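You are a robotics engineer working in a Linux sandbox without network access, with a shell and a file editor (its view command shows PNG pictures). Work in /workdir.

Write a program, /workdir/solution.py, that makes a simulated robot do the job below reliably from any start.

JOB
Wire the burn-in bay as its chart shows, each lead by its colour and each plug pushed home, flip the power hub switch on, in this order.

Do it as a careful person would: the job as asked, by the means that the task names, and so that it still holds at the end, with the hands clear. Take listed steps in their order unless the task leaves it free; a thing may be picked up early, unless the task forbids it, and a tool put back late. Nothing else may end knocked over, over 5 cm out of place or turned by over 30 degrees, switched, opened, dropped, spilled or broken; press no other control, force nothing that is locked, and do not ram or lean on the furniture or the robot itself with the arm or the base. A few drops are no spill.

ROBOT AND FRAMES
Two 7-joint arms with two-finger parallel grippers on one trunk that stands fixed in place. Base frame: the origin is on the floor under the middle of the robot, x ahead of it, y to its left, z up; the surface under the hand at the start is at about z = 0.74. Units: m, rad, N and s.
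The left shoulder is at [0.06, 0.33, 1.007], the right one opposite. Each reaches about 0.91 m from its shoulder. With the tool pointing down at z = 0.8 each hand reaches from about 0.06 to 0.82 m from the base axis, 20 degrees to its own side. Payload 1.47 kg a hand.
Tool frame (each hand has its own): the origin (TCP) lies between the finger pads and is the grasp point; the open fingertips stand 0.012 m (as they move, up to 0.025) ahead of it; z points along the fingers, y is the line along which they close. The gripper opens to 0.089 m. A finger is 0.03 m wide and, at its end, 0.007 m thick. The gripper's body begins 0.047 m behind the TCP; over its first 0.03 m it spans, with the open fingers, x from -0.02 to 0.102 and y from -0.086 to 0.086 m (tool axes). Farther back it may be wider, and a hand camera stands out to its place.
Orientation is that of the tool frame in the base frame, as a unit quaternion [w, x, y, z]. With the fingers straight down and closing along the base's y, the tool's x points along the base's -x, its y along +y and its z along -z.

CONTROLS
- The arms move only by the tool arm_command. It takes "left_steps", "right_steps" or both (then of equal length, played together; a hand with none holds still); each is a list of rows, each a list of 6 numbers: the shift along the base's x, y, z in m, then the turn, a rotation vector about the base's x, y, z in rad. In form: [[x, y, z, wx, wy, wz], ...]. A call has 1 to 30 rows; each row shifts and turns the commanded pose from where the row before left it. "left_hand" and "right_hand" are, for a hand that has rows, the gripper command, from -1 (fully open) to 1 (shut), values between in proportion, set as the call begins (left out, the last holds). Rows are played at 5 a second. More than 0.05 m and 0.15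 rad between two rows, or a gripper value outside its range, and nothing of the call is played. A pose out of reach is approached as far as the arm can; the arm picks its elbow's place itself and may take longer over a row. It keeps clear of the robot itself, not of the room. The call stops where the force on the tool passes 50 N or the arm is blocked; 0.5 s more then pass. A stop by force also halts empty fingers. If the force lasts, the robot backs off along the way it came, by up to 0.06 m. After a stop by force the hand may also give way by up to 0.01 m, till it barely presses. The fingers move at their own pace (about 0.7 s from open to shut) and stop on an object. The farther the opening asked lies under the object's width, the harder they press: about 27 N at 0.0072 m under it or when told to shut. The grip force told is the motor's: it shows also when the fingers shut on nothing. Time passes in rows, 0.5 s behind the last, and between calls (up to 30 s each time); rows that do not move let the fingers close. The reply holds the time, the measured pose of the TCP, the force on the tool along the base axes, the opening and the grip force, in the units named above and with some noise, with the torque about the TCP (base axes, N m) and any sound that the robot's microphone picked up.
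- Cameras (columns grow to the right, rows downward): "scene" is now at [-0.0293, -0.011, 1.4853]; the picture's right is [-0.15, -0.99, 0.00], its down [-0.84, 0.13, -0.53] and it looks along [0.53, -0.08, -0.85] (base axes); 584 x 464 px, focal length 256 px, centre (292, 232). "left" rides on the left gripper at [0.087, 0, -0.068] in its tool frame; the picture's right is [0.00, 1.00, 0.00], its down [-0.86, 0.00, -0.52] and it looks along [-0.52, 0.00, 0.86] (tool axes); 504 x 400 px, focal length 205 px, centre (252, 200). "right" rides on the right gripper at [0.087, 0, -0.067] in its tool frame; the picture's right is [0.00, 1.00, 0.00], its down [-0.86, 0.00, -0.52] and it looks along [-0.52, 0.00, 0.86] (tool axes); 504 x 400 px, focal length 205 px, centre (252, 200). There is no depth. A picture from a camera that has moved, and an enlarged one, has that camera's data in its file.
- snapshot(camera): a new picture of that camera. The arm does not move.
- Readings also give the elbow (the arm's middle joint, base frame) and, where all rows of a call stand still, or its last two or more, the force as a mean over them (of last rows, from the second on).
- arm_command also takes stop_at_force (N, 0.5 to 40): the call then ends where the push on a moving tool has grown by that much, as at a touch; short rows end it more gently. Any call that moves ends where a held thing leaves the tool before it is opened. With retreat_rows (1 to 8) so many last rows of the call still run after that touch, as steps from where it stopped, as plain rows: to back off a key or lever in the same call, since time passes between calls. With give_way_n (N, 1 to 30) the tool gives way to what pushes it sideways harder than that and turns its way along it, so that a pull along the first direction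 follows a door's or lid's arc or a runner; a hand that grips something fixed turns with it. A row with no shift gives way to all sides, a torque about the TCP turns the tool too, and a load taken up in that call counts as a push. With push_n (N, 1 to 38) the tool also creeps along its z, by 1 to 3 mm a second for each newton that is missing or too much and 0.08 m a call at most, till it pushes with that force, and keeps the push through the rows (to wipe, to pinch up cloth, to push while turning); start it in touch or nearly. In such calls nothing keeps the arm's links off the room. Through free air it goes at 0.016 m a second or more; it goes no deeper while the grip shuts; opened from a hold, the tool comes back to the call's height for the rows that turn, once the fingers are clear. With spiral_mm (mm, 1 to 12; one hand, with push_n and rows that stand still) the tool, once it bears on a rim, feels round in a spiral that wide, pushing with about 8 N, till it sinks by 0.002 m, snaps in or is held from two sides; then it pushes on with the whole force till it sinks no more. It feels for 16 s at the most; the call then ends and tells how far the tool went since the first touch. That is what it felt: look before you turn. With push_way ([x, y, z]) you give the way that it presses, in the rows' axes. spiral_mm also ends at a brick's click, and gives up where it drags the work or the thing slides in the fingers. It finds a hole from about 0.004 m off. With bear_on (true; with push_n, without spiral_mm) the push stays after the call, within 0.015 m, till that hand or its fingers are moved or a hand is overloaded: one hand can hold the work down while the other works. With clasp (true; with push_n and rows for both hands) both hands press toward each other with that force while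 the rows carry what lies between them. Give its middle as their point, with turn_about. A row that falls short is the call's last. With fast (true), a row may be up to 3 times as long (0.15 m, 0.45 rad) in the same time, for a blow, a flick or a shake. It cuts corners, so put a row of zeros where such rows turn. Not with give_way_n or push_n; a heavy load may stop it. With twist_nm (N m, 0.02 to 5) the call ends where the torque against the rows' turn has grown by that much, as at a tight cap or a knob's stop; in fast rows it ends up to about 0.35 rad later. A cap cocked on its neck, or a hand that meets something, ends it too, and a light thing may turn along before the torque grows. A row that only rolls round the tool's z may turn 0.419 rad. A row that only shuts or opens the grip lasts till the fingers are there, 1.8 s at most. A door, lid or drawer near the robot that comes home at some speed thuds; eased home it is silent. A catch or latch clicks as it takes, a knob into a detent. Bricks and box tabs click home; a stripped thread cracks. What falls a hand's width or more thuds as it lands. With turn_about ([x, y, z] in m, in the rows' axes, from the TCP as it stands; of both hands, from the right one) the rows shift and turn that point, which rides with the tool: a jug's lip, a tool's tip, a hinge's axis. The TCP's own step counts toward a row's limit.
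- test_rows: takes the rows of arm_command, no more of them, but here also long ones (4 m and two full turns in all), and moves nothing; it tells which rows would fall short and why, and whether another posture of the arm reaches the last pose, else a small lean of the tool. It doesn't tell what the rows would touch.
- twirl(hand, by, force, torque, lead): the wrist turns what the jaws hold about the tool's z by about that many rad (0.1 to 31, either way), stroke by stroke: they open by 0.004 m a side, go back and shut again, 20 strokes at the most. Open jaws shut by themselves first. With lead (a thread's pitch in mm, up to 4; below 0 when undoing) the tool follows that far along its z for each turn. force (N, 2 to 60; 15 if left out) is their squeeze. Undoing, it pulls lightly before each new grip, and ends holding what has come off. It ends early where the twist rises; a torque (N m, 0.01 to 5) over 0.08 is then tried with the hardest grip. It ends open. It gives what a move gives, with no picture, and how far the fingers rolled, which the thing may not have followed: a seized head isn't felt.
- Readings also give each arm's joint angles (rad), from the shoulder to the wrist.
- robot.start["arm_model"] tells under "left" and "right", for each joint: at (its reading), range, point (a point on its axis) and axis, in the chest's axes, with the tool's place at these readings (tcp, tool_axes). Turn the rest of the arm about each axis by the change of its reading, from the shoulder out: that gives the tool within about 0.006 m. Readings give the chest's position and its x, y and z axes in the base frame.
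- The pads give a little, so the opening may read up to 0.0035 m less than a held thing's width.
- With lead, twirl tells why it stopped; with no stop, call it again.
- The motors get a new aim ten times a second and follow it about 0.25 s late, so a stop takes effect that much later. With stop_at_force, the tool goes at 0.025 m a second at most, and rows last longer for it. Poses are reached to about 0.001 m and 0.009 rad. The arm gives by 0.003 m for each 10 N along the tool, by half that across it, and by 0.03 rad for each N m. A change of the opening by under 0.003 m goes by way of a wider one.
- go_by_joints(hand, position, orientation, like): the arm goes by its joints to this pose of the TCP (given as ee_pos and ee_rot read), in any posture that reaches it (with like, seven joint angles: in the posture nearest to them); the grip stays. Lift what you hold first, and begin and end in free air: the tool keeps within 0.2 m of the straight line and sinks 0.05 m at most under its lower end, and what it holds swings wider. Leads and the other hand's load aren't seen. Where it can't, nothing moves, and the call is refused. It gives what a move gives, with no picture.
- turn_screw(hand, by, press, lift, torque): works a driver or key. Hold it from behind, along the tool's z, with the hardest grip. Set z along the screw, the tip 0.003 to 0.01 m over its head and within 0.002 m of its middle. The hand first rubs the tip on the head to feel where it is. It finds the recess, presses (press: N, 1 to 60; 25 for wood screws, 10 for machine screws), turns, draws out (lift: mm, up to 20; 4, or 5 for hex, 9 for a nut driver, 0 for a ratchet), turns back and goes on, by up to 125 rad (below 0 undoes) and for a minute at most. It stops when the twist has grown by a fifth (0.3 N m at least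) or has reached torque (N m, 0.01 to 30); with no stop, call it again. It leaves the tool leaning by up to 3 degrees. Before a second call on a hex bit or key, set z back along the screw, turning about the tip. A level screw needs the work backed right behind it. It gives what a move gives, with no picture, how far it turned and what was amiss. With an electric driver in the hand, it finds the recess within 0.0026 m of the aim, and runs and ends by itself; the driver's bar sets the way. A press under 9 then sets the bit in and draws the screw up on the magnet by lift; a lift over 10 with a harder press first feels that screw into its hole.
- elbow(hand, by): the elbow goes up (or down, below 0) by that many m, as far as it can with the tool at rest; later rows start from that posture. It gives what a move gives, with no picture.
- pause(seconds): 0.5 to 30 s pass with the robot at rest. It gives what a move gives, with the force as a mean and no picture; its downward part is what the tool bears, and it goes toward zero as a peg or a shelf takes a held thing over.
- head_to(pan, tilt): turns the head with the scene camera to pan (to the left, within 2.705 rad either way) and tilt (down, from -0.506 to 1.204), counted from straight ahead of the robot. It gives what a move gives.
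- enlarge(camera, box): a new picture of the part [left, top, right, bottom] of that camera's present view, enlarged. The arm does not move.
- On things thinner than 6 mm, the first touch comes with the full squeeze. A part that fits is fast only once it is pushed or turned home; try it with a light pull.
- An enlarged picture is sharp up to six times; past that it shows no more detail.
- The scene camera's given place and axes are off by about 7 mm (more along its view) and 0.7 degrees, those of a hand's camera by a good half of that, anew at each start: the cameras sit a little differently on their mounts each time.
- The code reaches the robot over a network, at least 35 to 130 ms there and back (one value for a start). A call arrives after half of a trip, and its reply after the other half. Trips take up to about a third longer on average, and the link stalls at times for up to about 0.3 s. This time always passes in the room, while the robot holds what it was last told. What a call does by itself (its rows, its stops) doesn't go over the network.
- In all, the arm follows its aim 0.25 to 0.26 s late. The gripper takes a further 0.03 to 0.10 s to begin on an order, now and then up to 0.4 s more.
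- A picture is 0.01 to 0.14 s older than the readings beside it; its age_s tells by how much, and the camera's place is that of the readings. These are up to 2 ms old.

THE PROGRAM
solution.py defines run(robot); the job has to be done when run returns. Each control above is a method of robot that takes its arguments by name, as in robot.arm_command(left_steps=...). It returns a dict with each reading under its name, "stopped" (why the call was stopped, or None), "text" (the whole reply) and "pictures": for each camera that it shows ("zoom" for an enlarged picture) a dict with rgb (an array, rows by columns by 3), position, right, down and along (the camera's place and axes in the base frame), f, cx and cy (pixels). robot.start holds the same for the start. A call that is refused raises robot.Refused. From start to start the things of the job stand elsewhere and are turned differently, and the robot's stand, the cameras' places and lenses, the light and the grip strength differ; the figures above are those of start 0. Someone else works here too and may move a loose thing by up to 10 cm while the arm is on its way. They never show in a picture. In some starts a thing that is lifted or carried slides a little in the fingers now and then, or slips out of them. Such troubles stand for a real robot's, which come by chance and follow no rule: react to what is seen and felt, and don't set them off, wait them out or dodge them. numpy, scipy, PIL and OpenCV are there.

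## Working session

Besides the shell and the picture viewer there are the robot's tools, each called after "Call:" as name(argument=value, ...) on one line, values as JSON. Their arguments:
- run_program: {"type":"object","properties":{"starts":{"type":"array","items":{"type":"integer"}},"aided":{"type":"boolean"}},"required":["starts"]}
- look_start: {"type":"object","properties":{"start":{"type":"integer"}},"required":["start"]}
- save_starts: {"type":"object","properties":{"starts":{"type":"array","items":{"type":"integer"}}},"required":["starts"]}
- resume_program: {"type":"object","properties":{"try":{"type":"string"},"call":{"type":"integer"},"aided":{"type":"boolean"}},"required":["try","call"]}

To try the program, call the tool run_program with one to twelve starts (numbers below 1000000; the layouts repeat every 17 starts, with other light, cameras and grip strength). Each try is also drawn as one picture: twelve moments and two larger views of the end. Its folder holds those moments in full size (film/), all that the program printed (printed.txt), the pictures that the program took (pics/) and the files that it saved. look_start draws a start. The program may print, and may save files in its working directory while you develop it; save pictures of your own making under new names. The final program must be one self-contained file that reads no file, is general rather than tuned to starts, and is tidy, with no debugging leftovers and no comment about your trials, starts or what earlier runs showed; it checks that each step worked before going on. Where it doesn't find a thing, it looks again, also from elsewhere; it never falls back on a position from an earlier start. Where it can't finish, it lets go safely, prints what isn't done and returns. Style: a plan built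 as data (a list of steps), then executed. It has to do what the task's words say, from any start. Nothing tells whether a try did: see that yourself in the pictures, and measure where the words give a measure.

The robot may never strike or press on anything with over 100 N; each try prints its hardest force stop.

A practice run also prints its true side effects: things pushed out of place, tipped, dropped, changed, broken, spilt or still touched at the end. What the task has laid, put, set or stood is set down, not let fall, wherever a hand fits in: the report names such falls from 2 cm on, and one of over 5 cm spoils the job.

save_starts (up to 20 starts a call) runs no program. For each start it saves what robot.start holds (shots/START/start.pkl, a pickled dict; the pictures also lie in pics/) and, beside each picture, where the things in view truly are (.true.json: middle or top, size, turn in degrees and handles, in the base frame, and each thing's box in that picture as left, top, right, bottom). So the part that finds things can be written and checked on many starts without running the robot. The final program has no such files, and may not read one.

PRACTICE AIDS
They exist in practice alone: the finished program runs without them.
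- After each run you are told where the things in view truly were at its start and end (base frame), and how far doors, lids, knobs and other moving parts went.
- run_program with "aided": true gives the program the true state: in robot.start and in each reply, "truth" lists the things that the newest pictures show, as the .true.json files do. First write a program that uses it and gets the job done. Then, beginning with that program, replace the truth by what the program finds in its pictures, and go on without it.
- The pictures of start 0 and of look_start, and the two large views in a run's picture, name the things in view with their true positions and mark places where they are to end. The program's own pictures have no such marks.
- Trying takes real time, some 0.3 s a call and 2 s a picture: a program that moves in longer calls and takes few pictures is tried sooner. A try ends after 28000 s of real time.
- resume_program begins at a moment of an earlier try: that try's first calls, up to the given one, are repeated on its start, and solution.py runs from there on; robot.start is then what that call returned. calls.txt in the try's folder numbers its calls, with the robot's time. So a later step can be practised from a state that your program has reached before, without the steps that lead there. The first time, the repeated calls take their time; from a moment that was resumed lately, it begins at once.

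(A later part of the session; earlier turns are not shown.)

```bash
cd /workdir; sed -n 420,770p dev/src/d_job.py
```

```text
                return True
            arm.shift(-way * (shape.tip + 0.005), step=0.003)
        return False

    def push_home(self, arm, socket):
        """Takes a square hold on the rear of a plug in its socket, pushes it to the stop and lets go."""
        shape, home = SHAPES[socket.kind], self.home(socket)
        x, y, _ = home.into(arm.place)
        grip = home.out([min(x, -GRIP_BACK) - 0.003, y, GRIP_HEIGHT - shape.height / 2])
        arm.move(gap=shape.width + 0.009, rest=3)
        arm.move(grip, [home.yaw, 0, 0], step=0.002, stop_at_force=SNAG_FORCE)
        arm.move(gap=0.0, rest=4)
        trace("home", home.into(arm.hand.origin) * 1000, arm.gap)
        arm.shift(0.02 * home.axes[:, 0], step=0.001, stop_at_force=16)
        trace("home", home.into(arm.hand.origin) * 1000, arm.gap)
        arm.move(gap=shape.width + 0.009, rest=3)
        arm.shift(-0.002 * home.axes[:, 0])
        self.lift_off(arm)

    def fetch(self, arm, colour, shape, plug, socket, grip):
        """Picks a plug up and seats it.

        One that its cable has rolled onto its side is only laid before its socket, the cable unwound.
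        """
        held = self.grasp(arm, shape, plug, *grip)
        if arm.gap < shape.width - GAP_PLAY and self.anchors(colour):
            self.stretch(arm, *self.anchors(colour), socket)
        way_back = self.carry(arm, socket, -held.origin[2])
        seen = self.in_fingers(arm, colour, shape, arm.hand @ held)
        if not self.insert(arm, shape, arm.hand.inverse() @ seen, socket):
            self.bring_down(arm, way_back)
            self.put_down(arm)
            self.clear_hands()
            stuck = self.plug_at(socket, colour)
            if not stuck or -stuck.origin[0] > shape.tip:
                raise Trouble("the plug did not snap in")
            arm = self.straddle(socket, stuck.origin[0])
        self.seated[socket], self.remedies["tow"] = colour, 0
        self.push_home(arm, socket)

    # -------------------------------------------------------------- freeing a plug by its cable

    def course(self, bench, colour, plug, ends):
        """Points along a plug's cable; where that is lost, it is taken up from its other end."""
        count = int(self.cable_length(colour) / TRACE_STEP) - 20
        boot = self.over(plug.out([-BODY - BOOT, 0, 0]), CABLE / 2)
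        points = np.r_[[boot], bench.trace(colour, plug)[:count]]
        for end in ends:
            rest = bench.trace(colour, end)[20:21 + count - len(points)][::-1] if end is not plug else []
            if len(rest):
                hidden = np.linspace(points[-1], rest[0], count + 1 - len(points) - len(rest))
                points = np.r_[points, hidden, rest]
        return points[1:]

    def pinches(self, bench, colour, plug, ends, least):
        """Places to pinch a plug's cable at least so far from the plug, the best first."""
        points, found = self.course(bench, colour, plug, ends), []
        for index in range(4, len(points) - 3):
            piece, length = points[index - 3:index + 4], TRACE_STEP * index + BOOT + BODY
            seen = bench.values(bench.any, piece).mean() >= 0.3 and all(map(self.on_bench, piece))
            if length < least or not seen:
                continue
            grip = facing(points[index], piece[0] - piece[-1])
            chain = np.r_[[self.over(plug.origin, CABLE / 2)], points[index % 8:index + 1:8]]
            crowding = max(0.0, bench.area(bench.any, grip, (-0.017, 0.017), (-0.017, 0.017)) - 190)
            doubt = (length + (crowding + bench.under_fingers(bench.any, grip, 0.009, 0.014)) / 500
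                     + 0.05 * self.setbacks_at(grip.origin)
                     + 0.2 * (1 - bench.values(bench.masks[colour], piece).mean()))
            lifted = not least and length < LIFTING_LENGTH and self.on_bench(plug.out([-BODY, 0, 0]))
            for arm, flip in product(self.arms, (0, np.pi)):
                hold = grip @ Frame(np.zeros(3), turn(flip))
                if arm.reaches(hold.origin, hold.yaw) and self.stance(hold, 0.02, AT_CABLE, CABLE_LEANS):
                    found.append((doubt + 0.01 * abs(arm.wrist(hold.origin, hold.yaw))
                                  + 0.1 * np.linalg.norm(hold.origin - arm.shoulder),
                                  Pinch(length, chain, hold, arm, lifted)))
        return [pinch for _, pinch in sorted(found, key=lambda option: option[0])]

    def laying_place(self, bench, colour, plug, pinch, least):
        """Where to take a pinched cable so that its plug comes to lie in the open, at least so far off."""
        arm, start, options = pinch.arm, pinch.frame, []
        anchors, vacancies = self.anchors(colour), self.vacancies(colour)
        spans = [vacancy.along - anchor.along for anchor in anchors for vacancy in vacancies]
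        in_the_way = bench.any if pinch.lifted else np.maximum(bench.others(colour), bench.bulk)
        clutter = cv2.blur(in_the_way, (51, 51))
        yaw = arm.bearing(start.origin) + arm.wrist(start.origin, start.yaw)
        for x, y, swing in product(np.arange(-0.28, -0.07 if pinch.lifted else -0.15, 0.02),
                                   np.arange(-0.25, 0.42, 0.03),
                                   np.arange(-3, 4) * np.pi / 8 if pinch.lifted else [0.0]):
            goal = Frame(self.over(self.bay.out([x, y, 0]), CABLE / 2), turn(yaw + swing))
            if arm.reaches(goal.origin, goal.yaw) and abs(yaw + swing - arm.bearing(goal.origin)) < np.pi:
                end = goal @ start.inverse() @ plug if pinch.lifted else dragged(pinch.points, goal.origin)
                depth, along, _ = self.bay.into(end.out([-BODY / 2, 0, 0]))
                reach = max([np.hypot(x, y - anchor.along) for anchor in anchors], default=0.0)
                # A lead that is made to point away from its socket twists, and rolls its plug over.
                twisting = sum(max(0.0, abs(wrap(end.yaw - self.bay.yaw - 0.8 * np.sign(span))) - 1.2)
                               for span in spans)
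                cost = (np.linalg.norm(goal.origin - start.origin) + 0.1 * abs(swing)
                        + 4 * bench.values(clutter, end.out([[-BODY / 2, 0, 0]]))[0]
                        + 5 * max(0.0, least - np.linalg.norm(end.origin - plug.origin))
                        + 5 * max(0.0, reach + pinch.length - self.cable_length(colour))
                        + 3 * max(0.0, abs(depth + 0.18) - 0.09) + 3 * max(0.0, abs(along - 0.12) - 0.29)
                        + 0.03 * abs(wrap(end.yaw - self.bay.yaw)) + 0.1 * self.setbacks_at(end.origin)
                        + 0.2 * twisting + 0.9 * arm.folding(goal.origin))
                options.append((cost, goal, end))
        best = [(cost + 0.3 * (not any(self.can_fetch(other, end, socket, 0.05)
                                       for other in self.arms for socket in vacancies)), goal)
                for cost, goal, end in sorted(options, key=lambda option: option[0])[:60]
                if self.stance(goal, 0.02, leans=[0.0])]
        return min(best, key=lambda option: option[0])[1] if best else None

    def pinch_cable(self, colour, pinch):
        """Measures the cable from over it and closes the fingers on it."""
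        arm, options = pinch.arm, []
        self.setbacks.append(pinch.frame.origin)
        self.hover(arm, pinch.frame.origin, pinch.frame.yaw, 0.016)
        close = self.look_down(arm, pinch.frame, (-0.04, 0.04), (-0.05, 0.05))
        for offset, opening in product(np.arange(-0.012, 0.0121, 0.001), (0.014, 0.022)):
            grip = shifted(pinch.frame, 0, offset)
            held = close.area(close.masks[colour], grip, (-0.012, 0.012), (-0.003, 0.003))
            hand = self.stance(grip, opening, AT_CABLE, CABLE_LEANS)
            if hand and held > 40:
                options.append((5 * close.under_fingers(close.any, grip, 0.0, opening) - held
                                + 1000 * (opening + abs(offset)), hand, opening))
        if not options:
            raise Trouble("the cable is not where it was")
        self.land(arm, *min(options, key=lambda option: option[0])[1:])
        arm.move(gap=0.0, rest=4)
        trace("pinch", arm.gap, arm.hand.origin, np.degrees(arm.angles[2]), min(o[0] for o in options))
        if not 0.002 < arm.gap < CABLE + 0.0015:
            raise Trouble("the fingers do not hold the cable alone")

    def tow(self, bench, colour, plug, ends, least=0.0):
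        """Takes a plug into the open by its cable: lifted clear and laid down trailing, or dragged.

        With a least length, that much of the lead is drawn out from under what lies over it.
        Each further tow goes farther. False if the cable offers no hold.
        """
        distance = max(least, 0.04 * min(1 + self.remedies["tow"], 3))
        for pinch in self.pinches(bench, colour, plug, ends, least)[:8]:
            goal = self.laying_place(bench, colour, plug, pinch, distance)
            if goal:
                break
        else:
            return False
        arm, start = pinch.arm, pinch.frame
        trace("tow", pinch.length, pinch.lifted, self.bay.into(start.origin), np.degrees(start.yaw), arm.side, self.bay.into(goal.origin), np.degrees(goal.yaw))
        self.pinch_cable(colour, pinch)
        self.remedies["tow"] += 1
        lift = 0.9 * pinch.length if pinch.lifted else 0.03
        toward = start.into(plug.origin) * [1, 1, 0] if pinch.lifted else np.zeros(3)
        angles = np.array([arm.angles[0] + wrap(goal.yaw - start.yaw), 0, 0])
        route = [(self.over(arm.place, GRIP_HEIGHT + lift), arm.angles)]
        route += [(self.over(goal.out(ahead * toward), GRIP_HEIGHT + share * lift), angles)
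                  for ahead, share in ((0.5, 1.0), (0.15, 0.55))]
        self.bring_down(arm, route + [(self.over(goal.origin, GRIP_HEIGHT + 0.006), angles)])
        return True

    def straddle(self, socket, depth):
        """Comes down with open fingers round the plug in a socket, which is so deep in; returns the arm."""
        shape, home = SHAPES[socket.kind], self.home(socket)
        grip = home.out([min(depth, 0.0) - GRIP_BACK, 0, GRIP_HEIGHT - shape.height / 2])
        arm = min(self.arms, key=lambda arm: np.linalg.norm(grip - arm.shoulder))
        self.hover(arm, grip, home.yaw, shape.width + 0.022)
        if not arm.move(grip, step=0.004, stop_at_force=4):
            raise Trouble("the fingers came down on something")
        return arm

    def draw_out(self, socket):
        """Unplugs a lead that lies bunched by the devices, and draws it out across the bench."""
        arm, side = self.straddle(socket, 0.0), np.sign(BLUE_BOX["along"] - socket.along)
        arm.move(gap=0.0, rest=4)
        if not arm.shift(-0.025 * self.bay.axes[:, 0], step=0.002, stop_at_force=20):
            raise Trouble("the plug does not come out")
        del self.seated[socket]
        self.setbacks, self.remedies = [], Counter()
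        stops = ((-STAND_OFF, 0.0, 0.5), (-0.2, 0.08, 1.7), (-0.25, 0.25, 1.7))
        self.bring_down(arm, [(self.over(self.home(socket).out([x, side * y, 0]), CARRY_HEIGHT),
                               np.array([self.bay.yaw + side * yaw, 0, 0])) for x, y, yaw in stops])

    # ------------------------------------------------------------------------ wiring a lead

    def cable_length(self, colour):
        first, second = self.wiring[colour]
        return abs(first.along - second.along) + LEAD_SLACK

    def anchors(self, colour):
        return [socket for socket, seated in self.seated.items() if seated == colour]

    def vacancies(self, colour):
        return [socket for socket in self.wiring[colour] if socket not in self.seated]

    def stranded(self, colour, twin, socket):
        """Whether a plug would stay too near the devices once the other end is in this socket."""
        span = np.linalg.norm(shifted(self.home(socket), -STAND_OFF).origin - twin.origin)
        return span < 0.75 * self.cable_length(colour) and not self.stance(shifted(twin, -GRIP_BACK), 0.024)

    def barriers(self, colour, socket):
        """The wired leads that this lead has to cross over on the way out to a socket of its own."""
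        def inside(other, end):
            right, left = sorted(s.along for s in self.wiring[other])
            return right < end.along < left

        return [other for other in set(self.seated.values()) - {colour}
                if not inside(other, socket) and any(inside(other, end) for end in self.wiring[colour])]

    def plug_in(self, colour, bench, plugs):
        """Seats one more plug of a lead, or else makes one easier to get at."""
        sockets = self.vacancies(colour)
        shape, loose = SHAPES[sockets[0].kind], [plug for _, plug in plugs[:len(sockets)]]
        ends = loose + [self.home(socket) for socket in self.anchors(colour)]
        plug, socket, arm = self.choose(bench, colour, plugs, sockets, shape)
        setbacks = self.setbacks_at(plug.origin)
        trace(colour, len(plugs), self.bay.into(plug.origin), np.degrees(plug.yaw), socket.name, arm.side, setbacks)
        for twin in loose if len(sockets) > 1 else ():
            if twin is not plug and self.remedies["twin"] < 2 and self.stranded(colour, twin, socket):
                self.remedies["twin"] += 1
                if self.tow(bench, colour, twin, ends):
                    return
        self.setbacks.append(plug.origin)
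        if setbacks % 2 or not self.can_fetch(arm, plug, socket, shape.width):
            if not self.tow(bench, colour, plug, ends) and setbacks and self.anchors(colour):
                self.draw_out(*self.anchors(colour))
            return
        close, seen = self.look_closely(arm, colour, shape, plug)
        grip = self.plan_grip(close, shape, seen)
        crossed = max(close.crossing(set(HUES) - {colour}, colour, shape, seen, 0.0),
                      close.crossing(self.barriers(colour, socket), colour, shape, seen, 0.07))
        trace("seen", seen.origin, np.degrees(seen.yaw), grip and np.array([grip[1], grip[0].origin[2] - self.level, np.degrees(angles_of(grip[0].axes)[2])]), crossed)
        if crossed and self.remedies["crossing"] < 2:
            self.remedies["crossing"] += 1
            if self.tow(bench, colour, plug, ends, crossed + 0.02):
                return
        if not (grip and arm.reaches(grip[0].origin, grip[0].yaw)):
            raise Trouble("the hand cannot get at the plug")
        self.fetch(arm, colour, shape, seen, socket, grip)

    def attempt(self, what, action, *arguments):
        """Tries an action, and leaves the fingers empty and off the bench whatever comes of it."""
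        try:
            action(*arguments)
        except Trouble as trouble:
            print(f"{what}: {trouble}")
        for arm in self.arms:
            self.put_down(arm)

    def wire(self, colour):
        """Works on a lead until both plugs are in. One that resists is left to the final check."""
        self.setbacks, self.remedies = [], Counter()
        for _ in range(TRIES):
            empty = self.vacancies(colour)
            bench, plugs = self.find_plugs(colour, SHAPES[empty[0].kind]) if empty else (None, [])
            if not plugs:
                break
            self.attempt(f"{colour} lead", self.plug_in, colour, bench, plugs)
        for socket in self.vacancies(colour):
            print(f"{colour} lead: {socket.name} is still empty")

    def plug_at(self, socket, colour):
        """The frame of a socket's plug, counted from its home; None if it is not in the socket."""
        home = self.home(socket)
        picture = self.rig.close_up("scene", home.out(box_corners((-0.05, 0.01), (-0.03, 0.03), [0])))
        seen, filled = fit_plug(picture, colour, SHAPES[socket.kind], home, SPREADS["in a socket"])
        trace("check", socket.name, home.into(seen.origin) * 1000, np.degrees((home.inverse() @ seen).yaw), filled)
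        return home.inverse() @ seen if filled > 0.6 else None

    def press_in(self, socket, loose):
        self.push_home(self.straddle(socket, loose.origin[0]), socket)

    def check_wiring(self):
        """Looks at every plug, and puts right those that are not home."""
        presses = Counter()
        for repairs_left in (3, 2, 1, 0):
            self.clear_hands()
            plugs = {socket: self.plug_at(socket, colour) for socket, colour in self.seated.items()}
            self.seated = {socket: self.seated[socket] for socket, plug in plugs.items() if plug}
            loose = [socket for socket in self.seated
                     if max(-plugs[socket].origin[0] / 0.0012, abs(plugs[socket].yaw) / 0.12)
                     > 1.0 + 0.6 * presses[socket]]
            faulty = [colour for colour, ends in self.wiring.items()
                      if any(socket in loose or socket not in self.seated for socket in ends)]
            if not faulty:
                return
            if repairs_left:
                for socket in loose:
                    self.attempt(socket.name, self.press_in, socket, plugs[socket])
                    presses[socket] += 1
                for colour in faulty:
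                    self.wire(colour)
        raise Trouble(f"not every plug is home ({', '.join(faulty)})")

    # --------------------------------------------------------------------------- the switch

    def knob_shift(self):
        """How far the red knob stands from OFF toward ON."""
        knob = Frame(self.bay.out(KNOB_OFF), self.bay.axes)
        picture = self.rig.close_up("scene", knob.out(box_corners((-0.03, 0.03), (-0.05, 0.04), [0])))
        ys = np.arange(-0.035, 0.02, 0.0005)
        red = picture.sample(plane_grid(knob, [0, 1, 0], [1, 0, 0], ys, np.arange(-0.015, 0.015, 0.0005)),
                             Colours(picture).lead("red")).sum(0)
        trace("knob", red.sum(), -red @ ys / red.sum())
        if red.sum() < 200:
            raise Trouble("the knob is not in sight")
        return -red @ ys / red.sum()

    def switch_on(self):
        arm, shift = self.rig.arms["right"], self.knob_shift()
        for force in (8, 15, 25):
            beside = KNOB_OFF + [0, (KNOB_THICKNESS + FINGER_WIDTH) / 2, FINGER_REACH - 0.004]
            start = self.bay.out(beside + [0, 0.008 - shift, 0])
            self.hover(arm, start, self.bay.yaw - np.pi / 2, 0.0)
            if arm.move(start, step=0.004, stop_at_force=5):
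                arm.move(self.bay.out(beside - [0, KNOB_TRAVEL + 0.003, 0]), step=0.002, stop_at_force=force)
                trace("switch", self.bay.into(arm.hand.origin) - beside, self.rig.sounds[-2:], arm.read("wrist_force"))
                arm.shift(self.bay.axes[:, 1] * 0.005)
            self.clear_hands()
            shift = self.knob_shift()
            if shift > KNOB_TRAVEL - 0.003:
                return
        raise Trouble("the knob does not go to ON")


Step = namedtuple("Step", "name action arguments")
PLAN = [
    Step("find the bay", Job.find_bay, ()),
    Step("read the chart", Job.read_wiring, ()),
    *[Step(f"calibrate the {side} camera", Job.calibrate, (side,)) for side in ("right", "left")],
    Step("feel the bench's height", Job.feel_bench, ()),
    *[Step(f"wire the {colour} lead", Job.wire, (colour,)) for colour in HUES],
    Step("check that every plug is home", Job.check_wiring, ()),
    Step("switch the power hub on", Job.switch_on, ()),
]


def run(robot):
    job = Job(robot)
    for index, step in enumerate(PLAN):
        try:
            step.action(job, *step.arguments)
        except Trouble as trouble:
            print(f"Stopped: {trouble}. Not done: {'; '.join(s.name for s in PLAN[index:])}.")
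            break
    else:
        print("The bay is wired and the power hub is on.")
    job.clear_hands()
```

```bash
cd /workdir; cat dev/src/a_base.py
```

```text
"""Wires the burn-in bay as its chart shows and then switches the power hub on.

The head camera finds the bay, reads the chart and surveys the leads. The hand cameras are
calibrated on the bay's own row of sockets; they measure each plug on the bench, in the
fingers and in its socket. A plug is held from above, with the hand camera over its tip.
"""
from collections import Counter, namedtuple
from functools import lru_cache
from itertools import combinations, product

import cv2
import numpy as np
from scipy import ndimage
from scipy.optimize import least_squares
from scipy.spatial.transform import Rotation

# --------------------------------------------------------------------------- the equipment

# The bay's frame starts at the hub's middle socket: x into the devices, y to the left, z up.
Socket = namedtuple("Socket", "name kind along")
SOCKETS = [
    Socket("drive dock USB", "usb", 0.392),
    Socket("black computer USB", "usb", 0.331),
    Socket("black computer NET", "net", 0.294),
    Socket("black computer 12 V", "power", 0.257),
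    Socket("network switch 1", "net", 0.202),
    Socket("network switch 2", "net", 0.166),
    Socket("network switch 3", "net", 0.130),
    Socket("network switch 4", "net", 0.094),
    Socket("power hub A", "power", 0.038),
    Socket("power hub B", "power", 0.0),
    Socket("power hub C", "power", -0.038),
    Socket("white computer USB", "usb", -0.097),
    Socket("white computer NET", "net", -0.134),
    Socket("white computer 12 V", "power", -0.171),
]
SOCKET_HALF_SIZE = {"usb": (0.0072, 0.0035), "net": (0.0072, 0.0053), "power": (0.0038, 0.0038)}
SOCKET_HEIGHT = 0.038
BENCH_GUESS = 0.74
BLUE_BOX = {"along": 0.148, "width": 0.146}
CHART_PANEL_WIDTH = 0.152
# Boxes, as their extents in x, y and z: the row of devices, and the two that stand taller.
DEVICES = [((0.0, 0.105), (-0.194, 0.42), (-0.026, 0.024)), ((0.0, 0.105), (-0.059, 0.059), (0.0, 0.027)),
           ((0.0, 0.105), (0.235, 0.349), (0.0, 0.029))]
BOARD = ((-0.010, 0.125), (-0.205, 0.432), (-0.038, -0.025))
KNOB = ((0.042, 0.062), (-0.016, 0.016), (0.030, 0.046))
SIDE_WALL = ((-1.0, 1.0), (-1.0, -0.315), (-1.0, 1.0))
KNOB_OFF, KNOB_TRAVEL, KNOB_THICKNESS = np.array([0.052, 0.008, 0.039]), 0.016, 0.007
BENCH_X, BENCH_Y = (-0.345, 0.02), (-0.30, 0.445)  # the part of the bench before the devices

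# A plug's frame starts at its shoulder, where the tip leaves the body: x along the tip, z up.
Shape = namedtuple("Shape", "width height tip tip_width tip_height round")
SHAPES = {
    "usb": Shape(0.016, 0.009, 0.009, 0.012, 0.0045, False),
    "net": Shape(0.015, 0.012, 0.013, 0.0117, 0.008, False),
    "power": Shape(0.012, 0.012, 0.010, 0.0055, 0.0055, True),
}
BODY, BOOT, CABLE = 0.028, 0.010, 0.004
LEAD_SLACK = 0.23  # a cable is about this much longer than its sockets are apart
GRIP_BACK = 0.0185  # from a plug's shoulder to the middle of the fingers

# Hues of the leads in degrees, in the order of the chart's list.
HUES = {"purple": 272, "yellow": 47, "green": 132, "red": 2, "orange": 25}
BLUE_HUE = 216
DIM_CHROMA = 50  # in shade this deep, a lead's hue may pass for its neighbour's
GLOW_REACH = 0.015  # how far a lead's colour tints the bench
PLUG_SCORE = 0.8
TRACE_STEP = 0.004

MAX_GAP = 0.089
FINGER_WIDTH, FINGER_THICKNESS, FINGER_REACH = 0.030, 0.007, 0.025
# A finger's outline, from its tip up: height over the TCP, reach outward from its pad, half width.
FINGER_OUTLINE = np.array([(-FINGER_REACH, FINGER_THICKNESS, 0.015), (-0.0165, 0.0135, 0.015),
                           (0.015, 0.0135, 0.015), (0.021, 0.017, 0.015), (0.0305, 0.033, 0.008),
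                           (0.0425, 0.052, 0.008)])
PARK = {"left": (0.40, 0.36, 1.05), "right": (0.45, -0.33, 1.10)}
# The right elbow's y, on account of the side wall: well clear, time to swing it in, too near.
ELBOW_CLEAR, ELBOW_LIMIT, ELBOW_NEAR = -0.295, -0.325, -0.36
# Postures to try: the joint that is set, and the upper arm's lean and roll (joints 1 and 2).
POSTURES = ([(2, -0.3 * roll, roll) for roll in (0.0, 0.4, -0.4, 0.8, -0.8, 1.2, -1.2, 1.6, 2.0)]
            + [(1, lean, 1.5) for lean in (-0.9, -1.1)])
FOLDING_REACH = 0.33
EASE_OFF = 0.02  # the way back after a cable has held the hand up
FLIP = np.diag([1.0, -1.0, -1.0])


class Trouble(Exception):
    """A step could not be done."""


# -------------------------------------------------------------------------------- geometry

def turn(yaw=0.0, pitch=0.0, roll=0.0):
    return Rotation.from_euler("ZYX", [yaw, pitch, roll]).as_matrix()


def angles_of(matrix):
    return Rotation.from_matrix(matrix).as_euler("ZYX")


def spin(vector):
    return cv2.Rodrigues(np.asarray(vector, float))[0]


def wrap(angle):
    return (angle + np.pi) % (2 * np.pi) - np.pi


def heading(yaw):
    return np.array([np.cos(yaw), np.sin(yaw), 0.0])


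def facing(place, way):
    """A level frame at a place, with its x along some way."""
    return Frame(place, turn(np.arctan2(way[1], way[0])))


def ramp(values, low, high):
    return np.clip((values - low) / (high - low), 0.0, 1.0)


def floats(values):
    return [float(v) for v in values]


class Frame:
    """A place and a set of axes."""

    def __init__(self, origin, axes):
        self.origin, self.axes = np.array(origin, float), np.array(axes, float)

    def out(self, points):
        return np.asarray(points, float) @ self.axes.T + self.origin

    def into(self, points):
        return (np.asarray(points, float) - self.origin) @ self.axes

    def __matmul__(self, other):
        return Frame(self.out(other.origin), self.axes @ other.axes)

    def inverse(self):
        return Frame(-self.origin @ self.axes, self.axes.T)

    @property
    def yaw(self):
        return np.arctan2(self.axes[1, 0], self.axes[0, 0])


class Picture:
    """A picture with its camera's pose; the mount error (shift, turn) corrects that pose."""

    def __init__(self, data, camera, error=np.zeros(6)):
        self.data, self.camera, self.rgb = data, camera, np.asarray(data["rgb"])
        self.f, self.centre = data["f"], np.array([data["cx"], data["cy"]]) - 0.5
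        given = Frame(data["position"], np.array([data["right"], data["down"], data["along"]]).T)
        self.frame = given @ Frame(error[:3], spin(error[3:]))
        self.size = np.array(self.rgb.shape[1::-1])

    def corrected(self, error):
        return Picture(self.data, self.camera, error)

    def project(self, points):
        local = self.frame.into(points)
        return local[..., :2] / np.maximum(local[..., 2:], 1e-3) * self.f + self.centre

    def on_level(self, pixels, height):
        """Where the rays through these pixels meet a level plane."""
        flat = (np.asarray(pixels, float) - self.centre) / self.f
        rays = np.concatenate([flat, np.ones_like(flat[..., :1])], -1) @ self.frame.axes.T
        return self.frame.origin + rays * (height - self.frame.origin[2]) / rays[..., 2:]

    def shows(self, points, margin=2):
        pixels = self.project(points)
        return np.all((pixels > margin) & (pixels < self.size - margin), -1)

    def sample(self, points, image=None):
        """The image's values at a grid of points in space."""
        pixels = np.clip(self.project(points), -1e4, 1e4).astype(np.float32)
        image = self.rgb if image is None else image
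        return cv2.remap(image, pixels[..., 0], pixels[..., 1], cv2.INTER_LINEAR)

    def blank(self, image, corners):
        """Clears the part of an image that shows a box."""
        ends = np.array(list(combinations(corners, 2)))
        points = np.linspace(ends[:, 0], ends[:, 1], 30).reshape(-1, 3)
        points = points[self.frame.into(points)[:, 2] > 0.01]
        if len(points) > 2:
            cv2.fillConvexPoly(image, cv2.convexHull(np.round(self.project(points)).astype(np.int32)), 0.0)


# ---------------------------------------------------------------------------------- motion

def rows_between(start, end, step):
    """The rows that lead straight from one aim (place, angles) to another."""
    shift, change = np.subtract(end[0], start[0]), np.subtract(end[1], start[1])
    count = 1 + int(max(np.linalg.norm(shift) / step, np.linalg.norm(change) / 0.12))
    axes = [turn(*angles) for angles in np.linspace(start[1], end[1], count + 1)]
    return [floats(np.r_[shift / count, cv2.Rodrigues(b @ a.T)[0].ravel()]) for a, b in zip(axes, axes[1:])]


class Arm:
    """One arm. Its aim is a place and (yaw, pitch, roll); all zero is down, camera ahead."""

    def __init__(self, rig, side):
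        self.rig, self.side = rig, side
        self.sign = 1 if side == "right" else -1
        self.model = rig.robot.start["arm_model"][side]
        self.chest = np.array(rig.reply["chest position"])
        self.shoulder = self.chest + self.model["point"][0]
        self.limits = np.array(self.model["range"]).T
        self.parked = False
        self.angles = np.zeros(3)
        self.take_measured_aim()

    def read(self, name):
        return self.rig.reply[f"{self.side}_{name}"]

    @property
    def gap(self):
        return self.read("finger_gap")

    @property
    def hand(self):
        """The measured TCP, with axes turned so that z points up the fingers."""
        axes = Rotation.from_quat(np.roll(self.read("ee_rot"), -1)).as_matrix() @ FLIP
        return Frame(self.read("ee_pos"), axes)

    def take_measured_aim(self):
        angles = angles_of(self.hand.axes)
        angles[0] = self.angles[0] + wrap(angles[0] - self.angles[0])
        self.place, self.angles = self.hand.origin, angles

    def bearing(self, place):
        return np.arctan2(place[1] - self.shoulder[1], place[0] - self.shoulder[0])

    def forward(self, joints):
        """The TCP's frame, the elbow's place and the Jacobian at these joint angles."""
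        link, points, axes = Frame(self.chest, np.eye(3)), [], []
        for point, axis, rest, joint in zip(self.model["point"], self.model["axis"],
                                            self.model["at"], joints):
            points.append(link.out(point))
            axes.append(link.axes @ axis)
            turned = spin(np.array(axis) * (joint - rest))
            link = link @ Frame(point - turned @ point, turned)
        tool = link @ Frame(self.model["tcp"], np.array(self.model["tool_axes"]).T)
        return tool, points[3], np.c_[np.cross(axes, tool.origin - points), axes].T

    def posture(self, place, angles, fixed, lean, roll):
        """Joint angles for an aim, with one joint of the upper arm fixed; None if out of reach."""
        axes, bearing = turn(*angles) @ FLIP, self.bearing(place)
        seed = [self.sign * bearing - roll, lean, roll, 2.0, 0, 0.8, self.sign * (bearing - angles[0])]
        weights = np.array([1, 1, 1, 0.3, 0.3, 0.3, 0.01])

        def misfit(joints):
            tool = self.forward(joints)[0]
            return weights * np.r_[tool.origin - place, cv2.Rodrigues(tool.axes @ axes.T)[0].ravel(),
                                   joints[fixed] - seed[fixed]]

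        def slopes(joints):
            return weights[:, None] * np.r_[self.forward(joints)[2], np.eye(7)[[fixed]]]

        low, high = self.limits[0] + 0.04, self.limits[1] - 0.04
        fit = least_squares(misfit, np.clip(seed, low + 0.01, high - 0.01), slopes, (low, high), max_nfev=40)
        return fit.x if np.linalg.norm(fit.fun) < 0.001 else None

    def elbow_room(self, joints, route):
        """The elbow's least y along a route of aims, if the joints turn as little as they can.

        Less is counted beyond a joint's limit and near a singularity, where the elbow may swing.
        """
        least = self.forward(joints)[1][1]
        for start, end in zip(route, route[1:]):
            for row in rows_between(start, end, 0.008):
                _, elbow, jacobian = self.forward(joints)
                joints = joints + np.linalg.pinv(jacobian, 0.003) @ row
                beyond = max(0.0, *(self.limits[0] - joints), *(joints - self.limits[1]))
                cramped = max(0.0, 0.1 - np.linalg.norm(jacobian, -2))
                least = min(least, elbow[1] - 0.2 * beyond - 3 * cramped)
        return least

    def best_posture(self, route, sway):
        """The posture at a route's start that keeps the elbow off the wall, and the room left.

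        On the way into it, the tool may be at most so far from that start.
        """
        now, best = np.array(self.read("joint angles")), (None, -1.0)
        for posture in POSTURES:
            joints = self.posture(*route[0], *posture)
            way = [] if joints is None else [self.forward(between) for between in np.linspace(now, joints, 9)]
            if way and all(np.linalg.norm(tool.origin - route[0][0]) < sway for tool, _, _ in way):
                ys = [elbow[1] for _, elbow, _ in way]
                room = (min(ELBOW_CLEAR, self.elbow_room(joints, route))
                        - 3 * max(0.0, min(ELBOW_LIMIT - 0.01, ys[0]) - min(ys)))
                if room > best[1] + 0.003:
                    best = joints, room
                if room >= ELBOW_CLEAR:
                    break
        return best

    def go_by_joints(self, place, angles, joints):
        quaternion = np.roll(Rotation.from_matrix(turn(*angles) @ FLIP).as_quat(), 1)
        try:
            reply = self.rig.call("go_by_joints", hand=self.side, position=floats(place),
                                  orientation=floats(quaternion), like=floats(joints))
        except Trouble:
            return False
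        self.place, self.angles, self.parked = np.array(place), np.array(angles), False
        if reply["stopped"]:
            self.take_measured_aim()
        return not reply["stopped"]

    def travel(self, place, angles, onward=()):
        """Goes through free air, into a posture for going on to some places. False if it cannot."""
        angles = [self.bearing(place) + self.wrist(place, angles[0]), angles[1], angles[2]]
        joints, room = self.best_posture([(stop, angles) for stop in (place, *onward)], np.inf)
        trace("travel", self.side, room, joints) if room < ELBOW_CLEAR or joints[1] < -0.85 else None
        if joints is None or (onward and room < ELBOW_NEAR):
            return False
        return self.go_by_joints(place, angles, joints)

    def spare_wall(self, route):
        """In free air: changes the posture if the elbow would drift to the wall along a route."""
        route = [(self.place, self.angles), *route]
        room = self.elbow_room(self.read("joint angles"), route)
        if room < ELBOW_LIMIT:
            joints, better = self.best_posture(route, 0.025)
            trace("spare", room, better)
            if better > room + 0.005:
                self.go_by_joints(self.place, self.angles, joints)

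    def wrist(self, place, yaw):
        """About how far the last joint is turned with the hand upright at this place."""
        return wrap(yaw - self.bearing(place))

    def folding(self, place):
        """How far a place lies inside the circle in which the arm has to fold up tightly."""
        return max(0.0, FOLDING_REACH - np.linalg.norm((place - self.shoulder)[:2]))

    def reaches(self, place, yaw):
        """Whether the upright hand can work at this place, with room to spare in the wrist."""
        distance, wrist = np.linalg.norm((place - self.shoulder)[:2]), self.wrist(place, yaw)
        walled_in = self.side == "right" and distance < 0.35 and wrist > 2.2
        return 0.22 < distance < 0.69 and abs(wrist) < 2.85 and not walled_in

    def move(self, place=None, angles=None, gap=None, step=0.03, rest=0, **options):
        """Moves in a straight line, then rests for some rows. False if the move was stopped."""
        place = self.place if place is None else np.array(place, float)
        angles = self.angles if angles is None else np.array(angles, float)
        rows = rows_between((self.place, self.angles), (place, angles), step) + [[0.0] * 6] * rest
        if gap is not None:
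            options[f"{self.side}_hand"] = float(1 - 2 * min(gap / MAX_GAP, 1.0))
        start, self.parked = self.angles, False
        for first in range(0, len(rows), 30):
            options[f"{self.side}_steps"] = rows[first:first + 30]
            reply = self.rig.call("arm_command", **options)
            if reply["stopped"] or "push_n" in options:
                self.angles = (start + angles) / 2
                self.take_measured_aim()
                return not reply["stopped"]
        self.place, self.angles = place, angles
        return True

    def follow(self, route, onward, **options):
        """Moves from aim to aim and spares the wall for those to come; if stopped, it eases off.

        Toward the shoulder, where the folding arm swings its elbow out, it goes in short legs.
        """
        for index, aim in enumerate(route):
            start = self.place
            legs = 1 + int(np.linalg.norm(aim[0] - start) / 0.05) if self.folding(aim[0]) else 1
            for place, angles in np.linspace((start, self.angles), aim, legs + 1)[1:]:
                if not self.move(place, angles, **options):
                    back = start - self.place
                    self.shift(back * EASE_OFF / max(np.linalg.norm(back), EASE_OFF), **options)
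                    self.spare_wall([])
                    return False
                self.spare_wall((route + onward)[index:index + 3])
        return True

    def shift(self, by, **options):
        return self.move(self.place + by, **options)

    def rise(self, height, **options):
        return self.place[2] >= height or self.move([self.place[0], self.place[1], height], **options)

    def park(self):
        if not self.parked:
            self.parked = self.travel(PARK[self.side], np.zeros(3))


class Rig:
    """The robot's arms and cameras, with its latest reply."""

    def __init__(self, robot):
        self.robot, self.reply, self.sounds = robot, robot.start, []
        self.arms = {side: Arm(self, side) for side in ("left", "right")}
        self.views = {name: Picture(data, name) for name, data in robot.start["pictures"].items()}
        self.errors = {name: np.zeros(6) for name in self.views}
        self.mounts = {side: arm.hand.inverse() @ self.views[side].frame
                       for side, arm in self.arms.items()}

    def call(self, control, **arguments):
        try:
            reply = getattr(self.robot, control)(**arguments)
        except self.robot.Refused as refusal:
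            raise Trouble(f"{control} was refused ({refusal})") from refusal
        if "left_ee_pos" in reply:
            self.reply = reply
            self.sounds += [line for line in reply["text"].splitlines() if line.startswith("heard")]
        return reply

    def snapshot(self, camera):
        self.views[camera] = Picture(self.call("snapshot", camera=camera)["pictures"][camera], camera)
        return self.views[camera].corrected(self.errors[camera])

    def close_up(self, camera, points):
        """An enlarged picture of the part of the view that holds these points."""
        view = self.views[camera].corrected(self.errors[camera])
        if camera in self.arms:
            view.frame = self.lens(camera, self.arms[camera].hand)
        pixels = view.project(points).reshape(-1, 2)
        low, high = np.clip([pixels.min(0), pixels.max(0)], 0, view.size)
        half = view.size / 2 * np.clip(max((high - low) / view.size), 1 / 6, 1)
        if half[0] > 0.45 * view.size[0]:
            return self.snapshot(camera)
        middle = np.clip((low + high) / 2, half, view.size - half)
        box = [int(round(v)) for v in np.r_[middle - half, middle + half]]
        data = self.call("enlarge", camera=camera, box=box)["pictures"]["zoom"]
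        return Picture(data, camera, self.errors[camera])

    def lens(self, side, hand):
        """The frame of a hand's camera when the hand is at this frame."""
        error = self.errors[side]
        return hand @ self.mounts[side] @ Frame(error[:3], spin(error[3:]))
```

```bash
cd /workdir; cat dev/sv2.py; ls runs | tail -15; head -60 runs/034_start46/trace.txt | cut -c1-170
```

```text
# sv2.py run call call ... run call ... : rectified views (several runs)
import sys
a=sys.argv[1:];sys.argv=sys.argv[:1]
src=open('/workdir/dev/sv.py').read().split("if __name__")[0];exec(src)
ims=[];S=0.0018
for t in a:
    if not t.isdigit(): run=t;bay,err=calib(run);pm=picmap('/workdir/runs/'+run);continue
    k=max(q for q in pm if q<=int(t));p=Picture(load(pm[k][:-4]),'scene',err['scene'])
    pts=plane_grid(Frame(bay.out([0,0,-0.034]),bay.axes),[0,-1,0],[-1,0,0],np.arange(-0.45,0.28,S),np.arange(-0.04,0.44,S))
    im=(255*(p.sample(pts)/255)**0.8).astype(np.uint8)[...,::-1].copy();cv2.putText(im,run.split('start')[1]+':'+str(k),(4,im.shape[0]-8),0,0.6,(0,255,255),2);ims.append(im)
k=min(4,len(ims))
while len(ims)%k: ims.append(ims[0]*0)
cv2.imwrite('/workdir/dev/g.png',np.vstack([np.hstack(ims[i:i+k]) for i in range(0,len(ims),k)]))
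033_start107
033_start109
033_start110
033_start112
033_start114
033_start117
033_start126
033_start131
033_start148
034_start12
034_start131
034_start148
034_start29
034_start46
034_start80
[11 11s] travel right -0.2974 [ 0.771  0.067 -0.4    2.243 -0.028  0.642 -2.263]
[20 29s] travel right -0.2958 [ 0.721  0.093 -0.4    2.212  0.006  0.647  2.658]
[45 71s] stop 3 stopped in row 19 (left hand): the force on the tool changed by as much as was asked; the 
[45 71s] level True 0.7402 0.7398 [-0.6, -0.8, 0.0]
[46 72s] bay [ 594.318 -180.358  778.162   -1.261]
[46 72s] calib left [-1.115  2.077 -3.546 -0.17  -7.134 -0.99 ]
[46 72s] calib right [-2.798 -0.333 -1.942 -4.115  1.851  3.323]
[46 72s] calib scene [-6.402 -2.911  2.851 11.744 -9.883  4.477]
[49 75s] purple 3 [-0.099  0.176 -0.033] -120.0723 drive dock USB left 0
[52 79s]   true purple plug [ 0.496 -0.006  0.744] -120 90 in hand [  18.966    1.092 -116.121]
[52 80s] seen [ 0.496 -0.005  0.745] -119.3999 [0.027 0.026 0.   ] 0.0
[56 85s] grasped 0.0162 [ 18.657   0.    -22.941]
[62 106s]   true purple plug [0.504 0.211 0.778] -1 90 in hand [ 18.751   0.16  -23.338]
[62 107s] hold [-0.106 -0.495  0.455] [-0.206 -2.054  0.   ] 0.9998
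[64 114s] touch [-5.568 -0.192  0.675] [0.2119, 0.2589, 1.2522]
[65 122s] pushed [ 1.732 -0.892  2.475] True
[68 126s] home [-21.212  -0.168  22.338] 0.0162
[69 129s] stop 16 stopped in row 7 (left hand): the force on the tool changed by as much as was asked; the c
[69 129s] home [-21.112  -0.268  22.238] 0.0162
[75 136s] purple 4 [-0.146  0.216 -0.033] -100.0723 black computer USB left 0
[78 140s]   true purple plug [0.443 0.034 0.75 ] -105 88 in hand [  21.532   -4.88  -110.62 ]
[78 141s] seen [0.445 0.037 0.745] -101.6526 [0.022 0.029 0.   ] 0.0
[82 147s] grasped 0.0091 [ 18.569  -0.    -24.458]
[82 147s] stretch [-0.234  0.227  0.   ]
[89 170s] PRINT purple lead: PROBE stretched
[90 175s] stop 4 stopped in row 9 (left hand): the force on the tool changed by as much as was asked; the c
[97 186s] purple 3 [-0.103  0.303 -0.033] -35.0723 black computer USB left 0
[100 189s]   true purple plug [0.461 0.124 0.753] -156 71 in hand [  -8.508  -17.001 -106.7  ]
[100 190s] seen [0.482 0.125 0.745] -25.8155 [0.027 0.026 0.   ] 0.0
[104 195s] grasped 0.0094 [ 18.677   0.    -22.5  ]
[104 195s] stretch [-0.234  0.227  0.   ]
[111 219s] PRINT purple lead: the plug is lost or lies on its side
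[112 222s] stop 4 stopped in row 9 (left hand): the force on the tool changed by as much as was asked; the c
[119 233s] purple 1 [-0.139  0.302 -0.033] -55.0723 black computer USB left 0
[122 236s]   true purple plug [0.427 0.131 0.754] -176 69 in hand [  -5.021  -18.184 -105.026]
[122 237s] seen [0.448 0.125 0.745] -42.1606 [0.027 0.026 0.   ] 0.0
[126 241s] grasped 0.0092 [ 18.235   0.    -22.304]
[126 241s] stretch [-0.234  0.227  0.   ]
[133 264s] PRINT purple lead: the plug is lost or lies on its side
[134 268s] stop 4 stopped in row 9 (left hand): the force on the tool changed by as much as was asked; the c
[141 281s] purple 3 [-0.128  0.302 -0.033] -45.0723 black computer USB left 1
[141 281s] tow 0.054 True [-0.164  0.347 -0.036] -75.1573 left [-0.12   0.32  -0.036] -75.1573
[148 292s] pinch 0.0023 [0.42  0.164 0.766] 0.0 4.9301
[153 309s] stop 4 stopped in row 2 (left hand): the force on the tool changed by as much as was asked; the c
[160 323s] purple 4 [-0.112  0.272 -0.033] -50.0723 black computer USB left 0
[163 326s]   true purple plug [0.454 0.094 0.753] -146 70 in hand [  -0.537  -22.926 -108.2  ]
[163 327s] seen [0.472 0.097 0.745] -39.2544 [0.027 0.026 0.   ] 0.0
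[167 333s] grasped 0.009 [ 18.037   0.    -23.292]
[167 333s] stretch [-0.234  0.227  0.   ]
[174 356s] PRINT purple lead: the plug is lost or lies on its side
[175 360s] stop 4 stopped in row 9 (left hand): the force on the tool changed by as much as was asked; the c
[182 374s] purple 2 [-0.119  0.306 -0.033] -40.0723 black computer USB left 1
[182 374s] tow 0.174 False [-0.129  0.345 -0.036] -26.8154 left [-0.16   0.38  -0.036] -26.8154
[189 384s] pinch 0.0034 [0.467 0.166 0.767] 0.0 -77.7291
[201 406s] purple 1 [-0.181  0.323 -0.033] -80.0723 black computer USB left 0
[204 410s]   true purple plug [0.39  0.156 0.754] -179 66 in hand [   1.324  -22.598 -107.327]
[204 410s] seen [0.408 0.148 0.745] -68.5292 [0.027 0.026 0.   ] 0.0
[208 416s] grasped 0.0087 [ 18.325  -0.    -21.815]
[208 416s] stretch [-0.234  0.227  0.   ]
[215 442s] PRINT purple lead: the plug is lost or lies on its side
```

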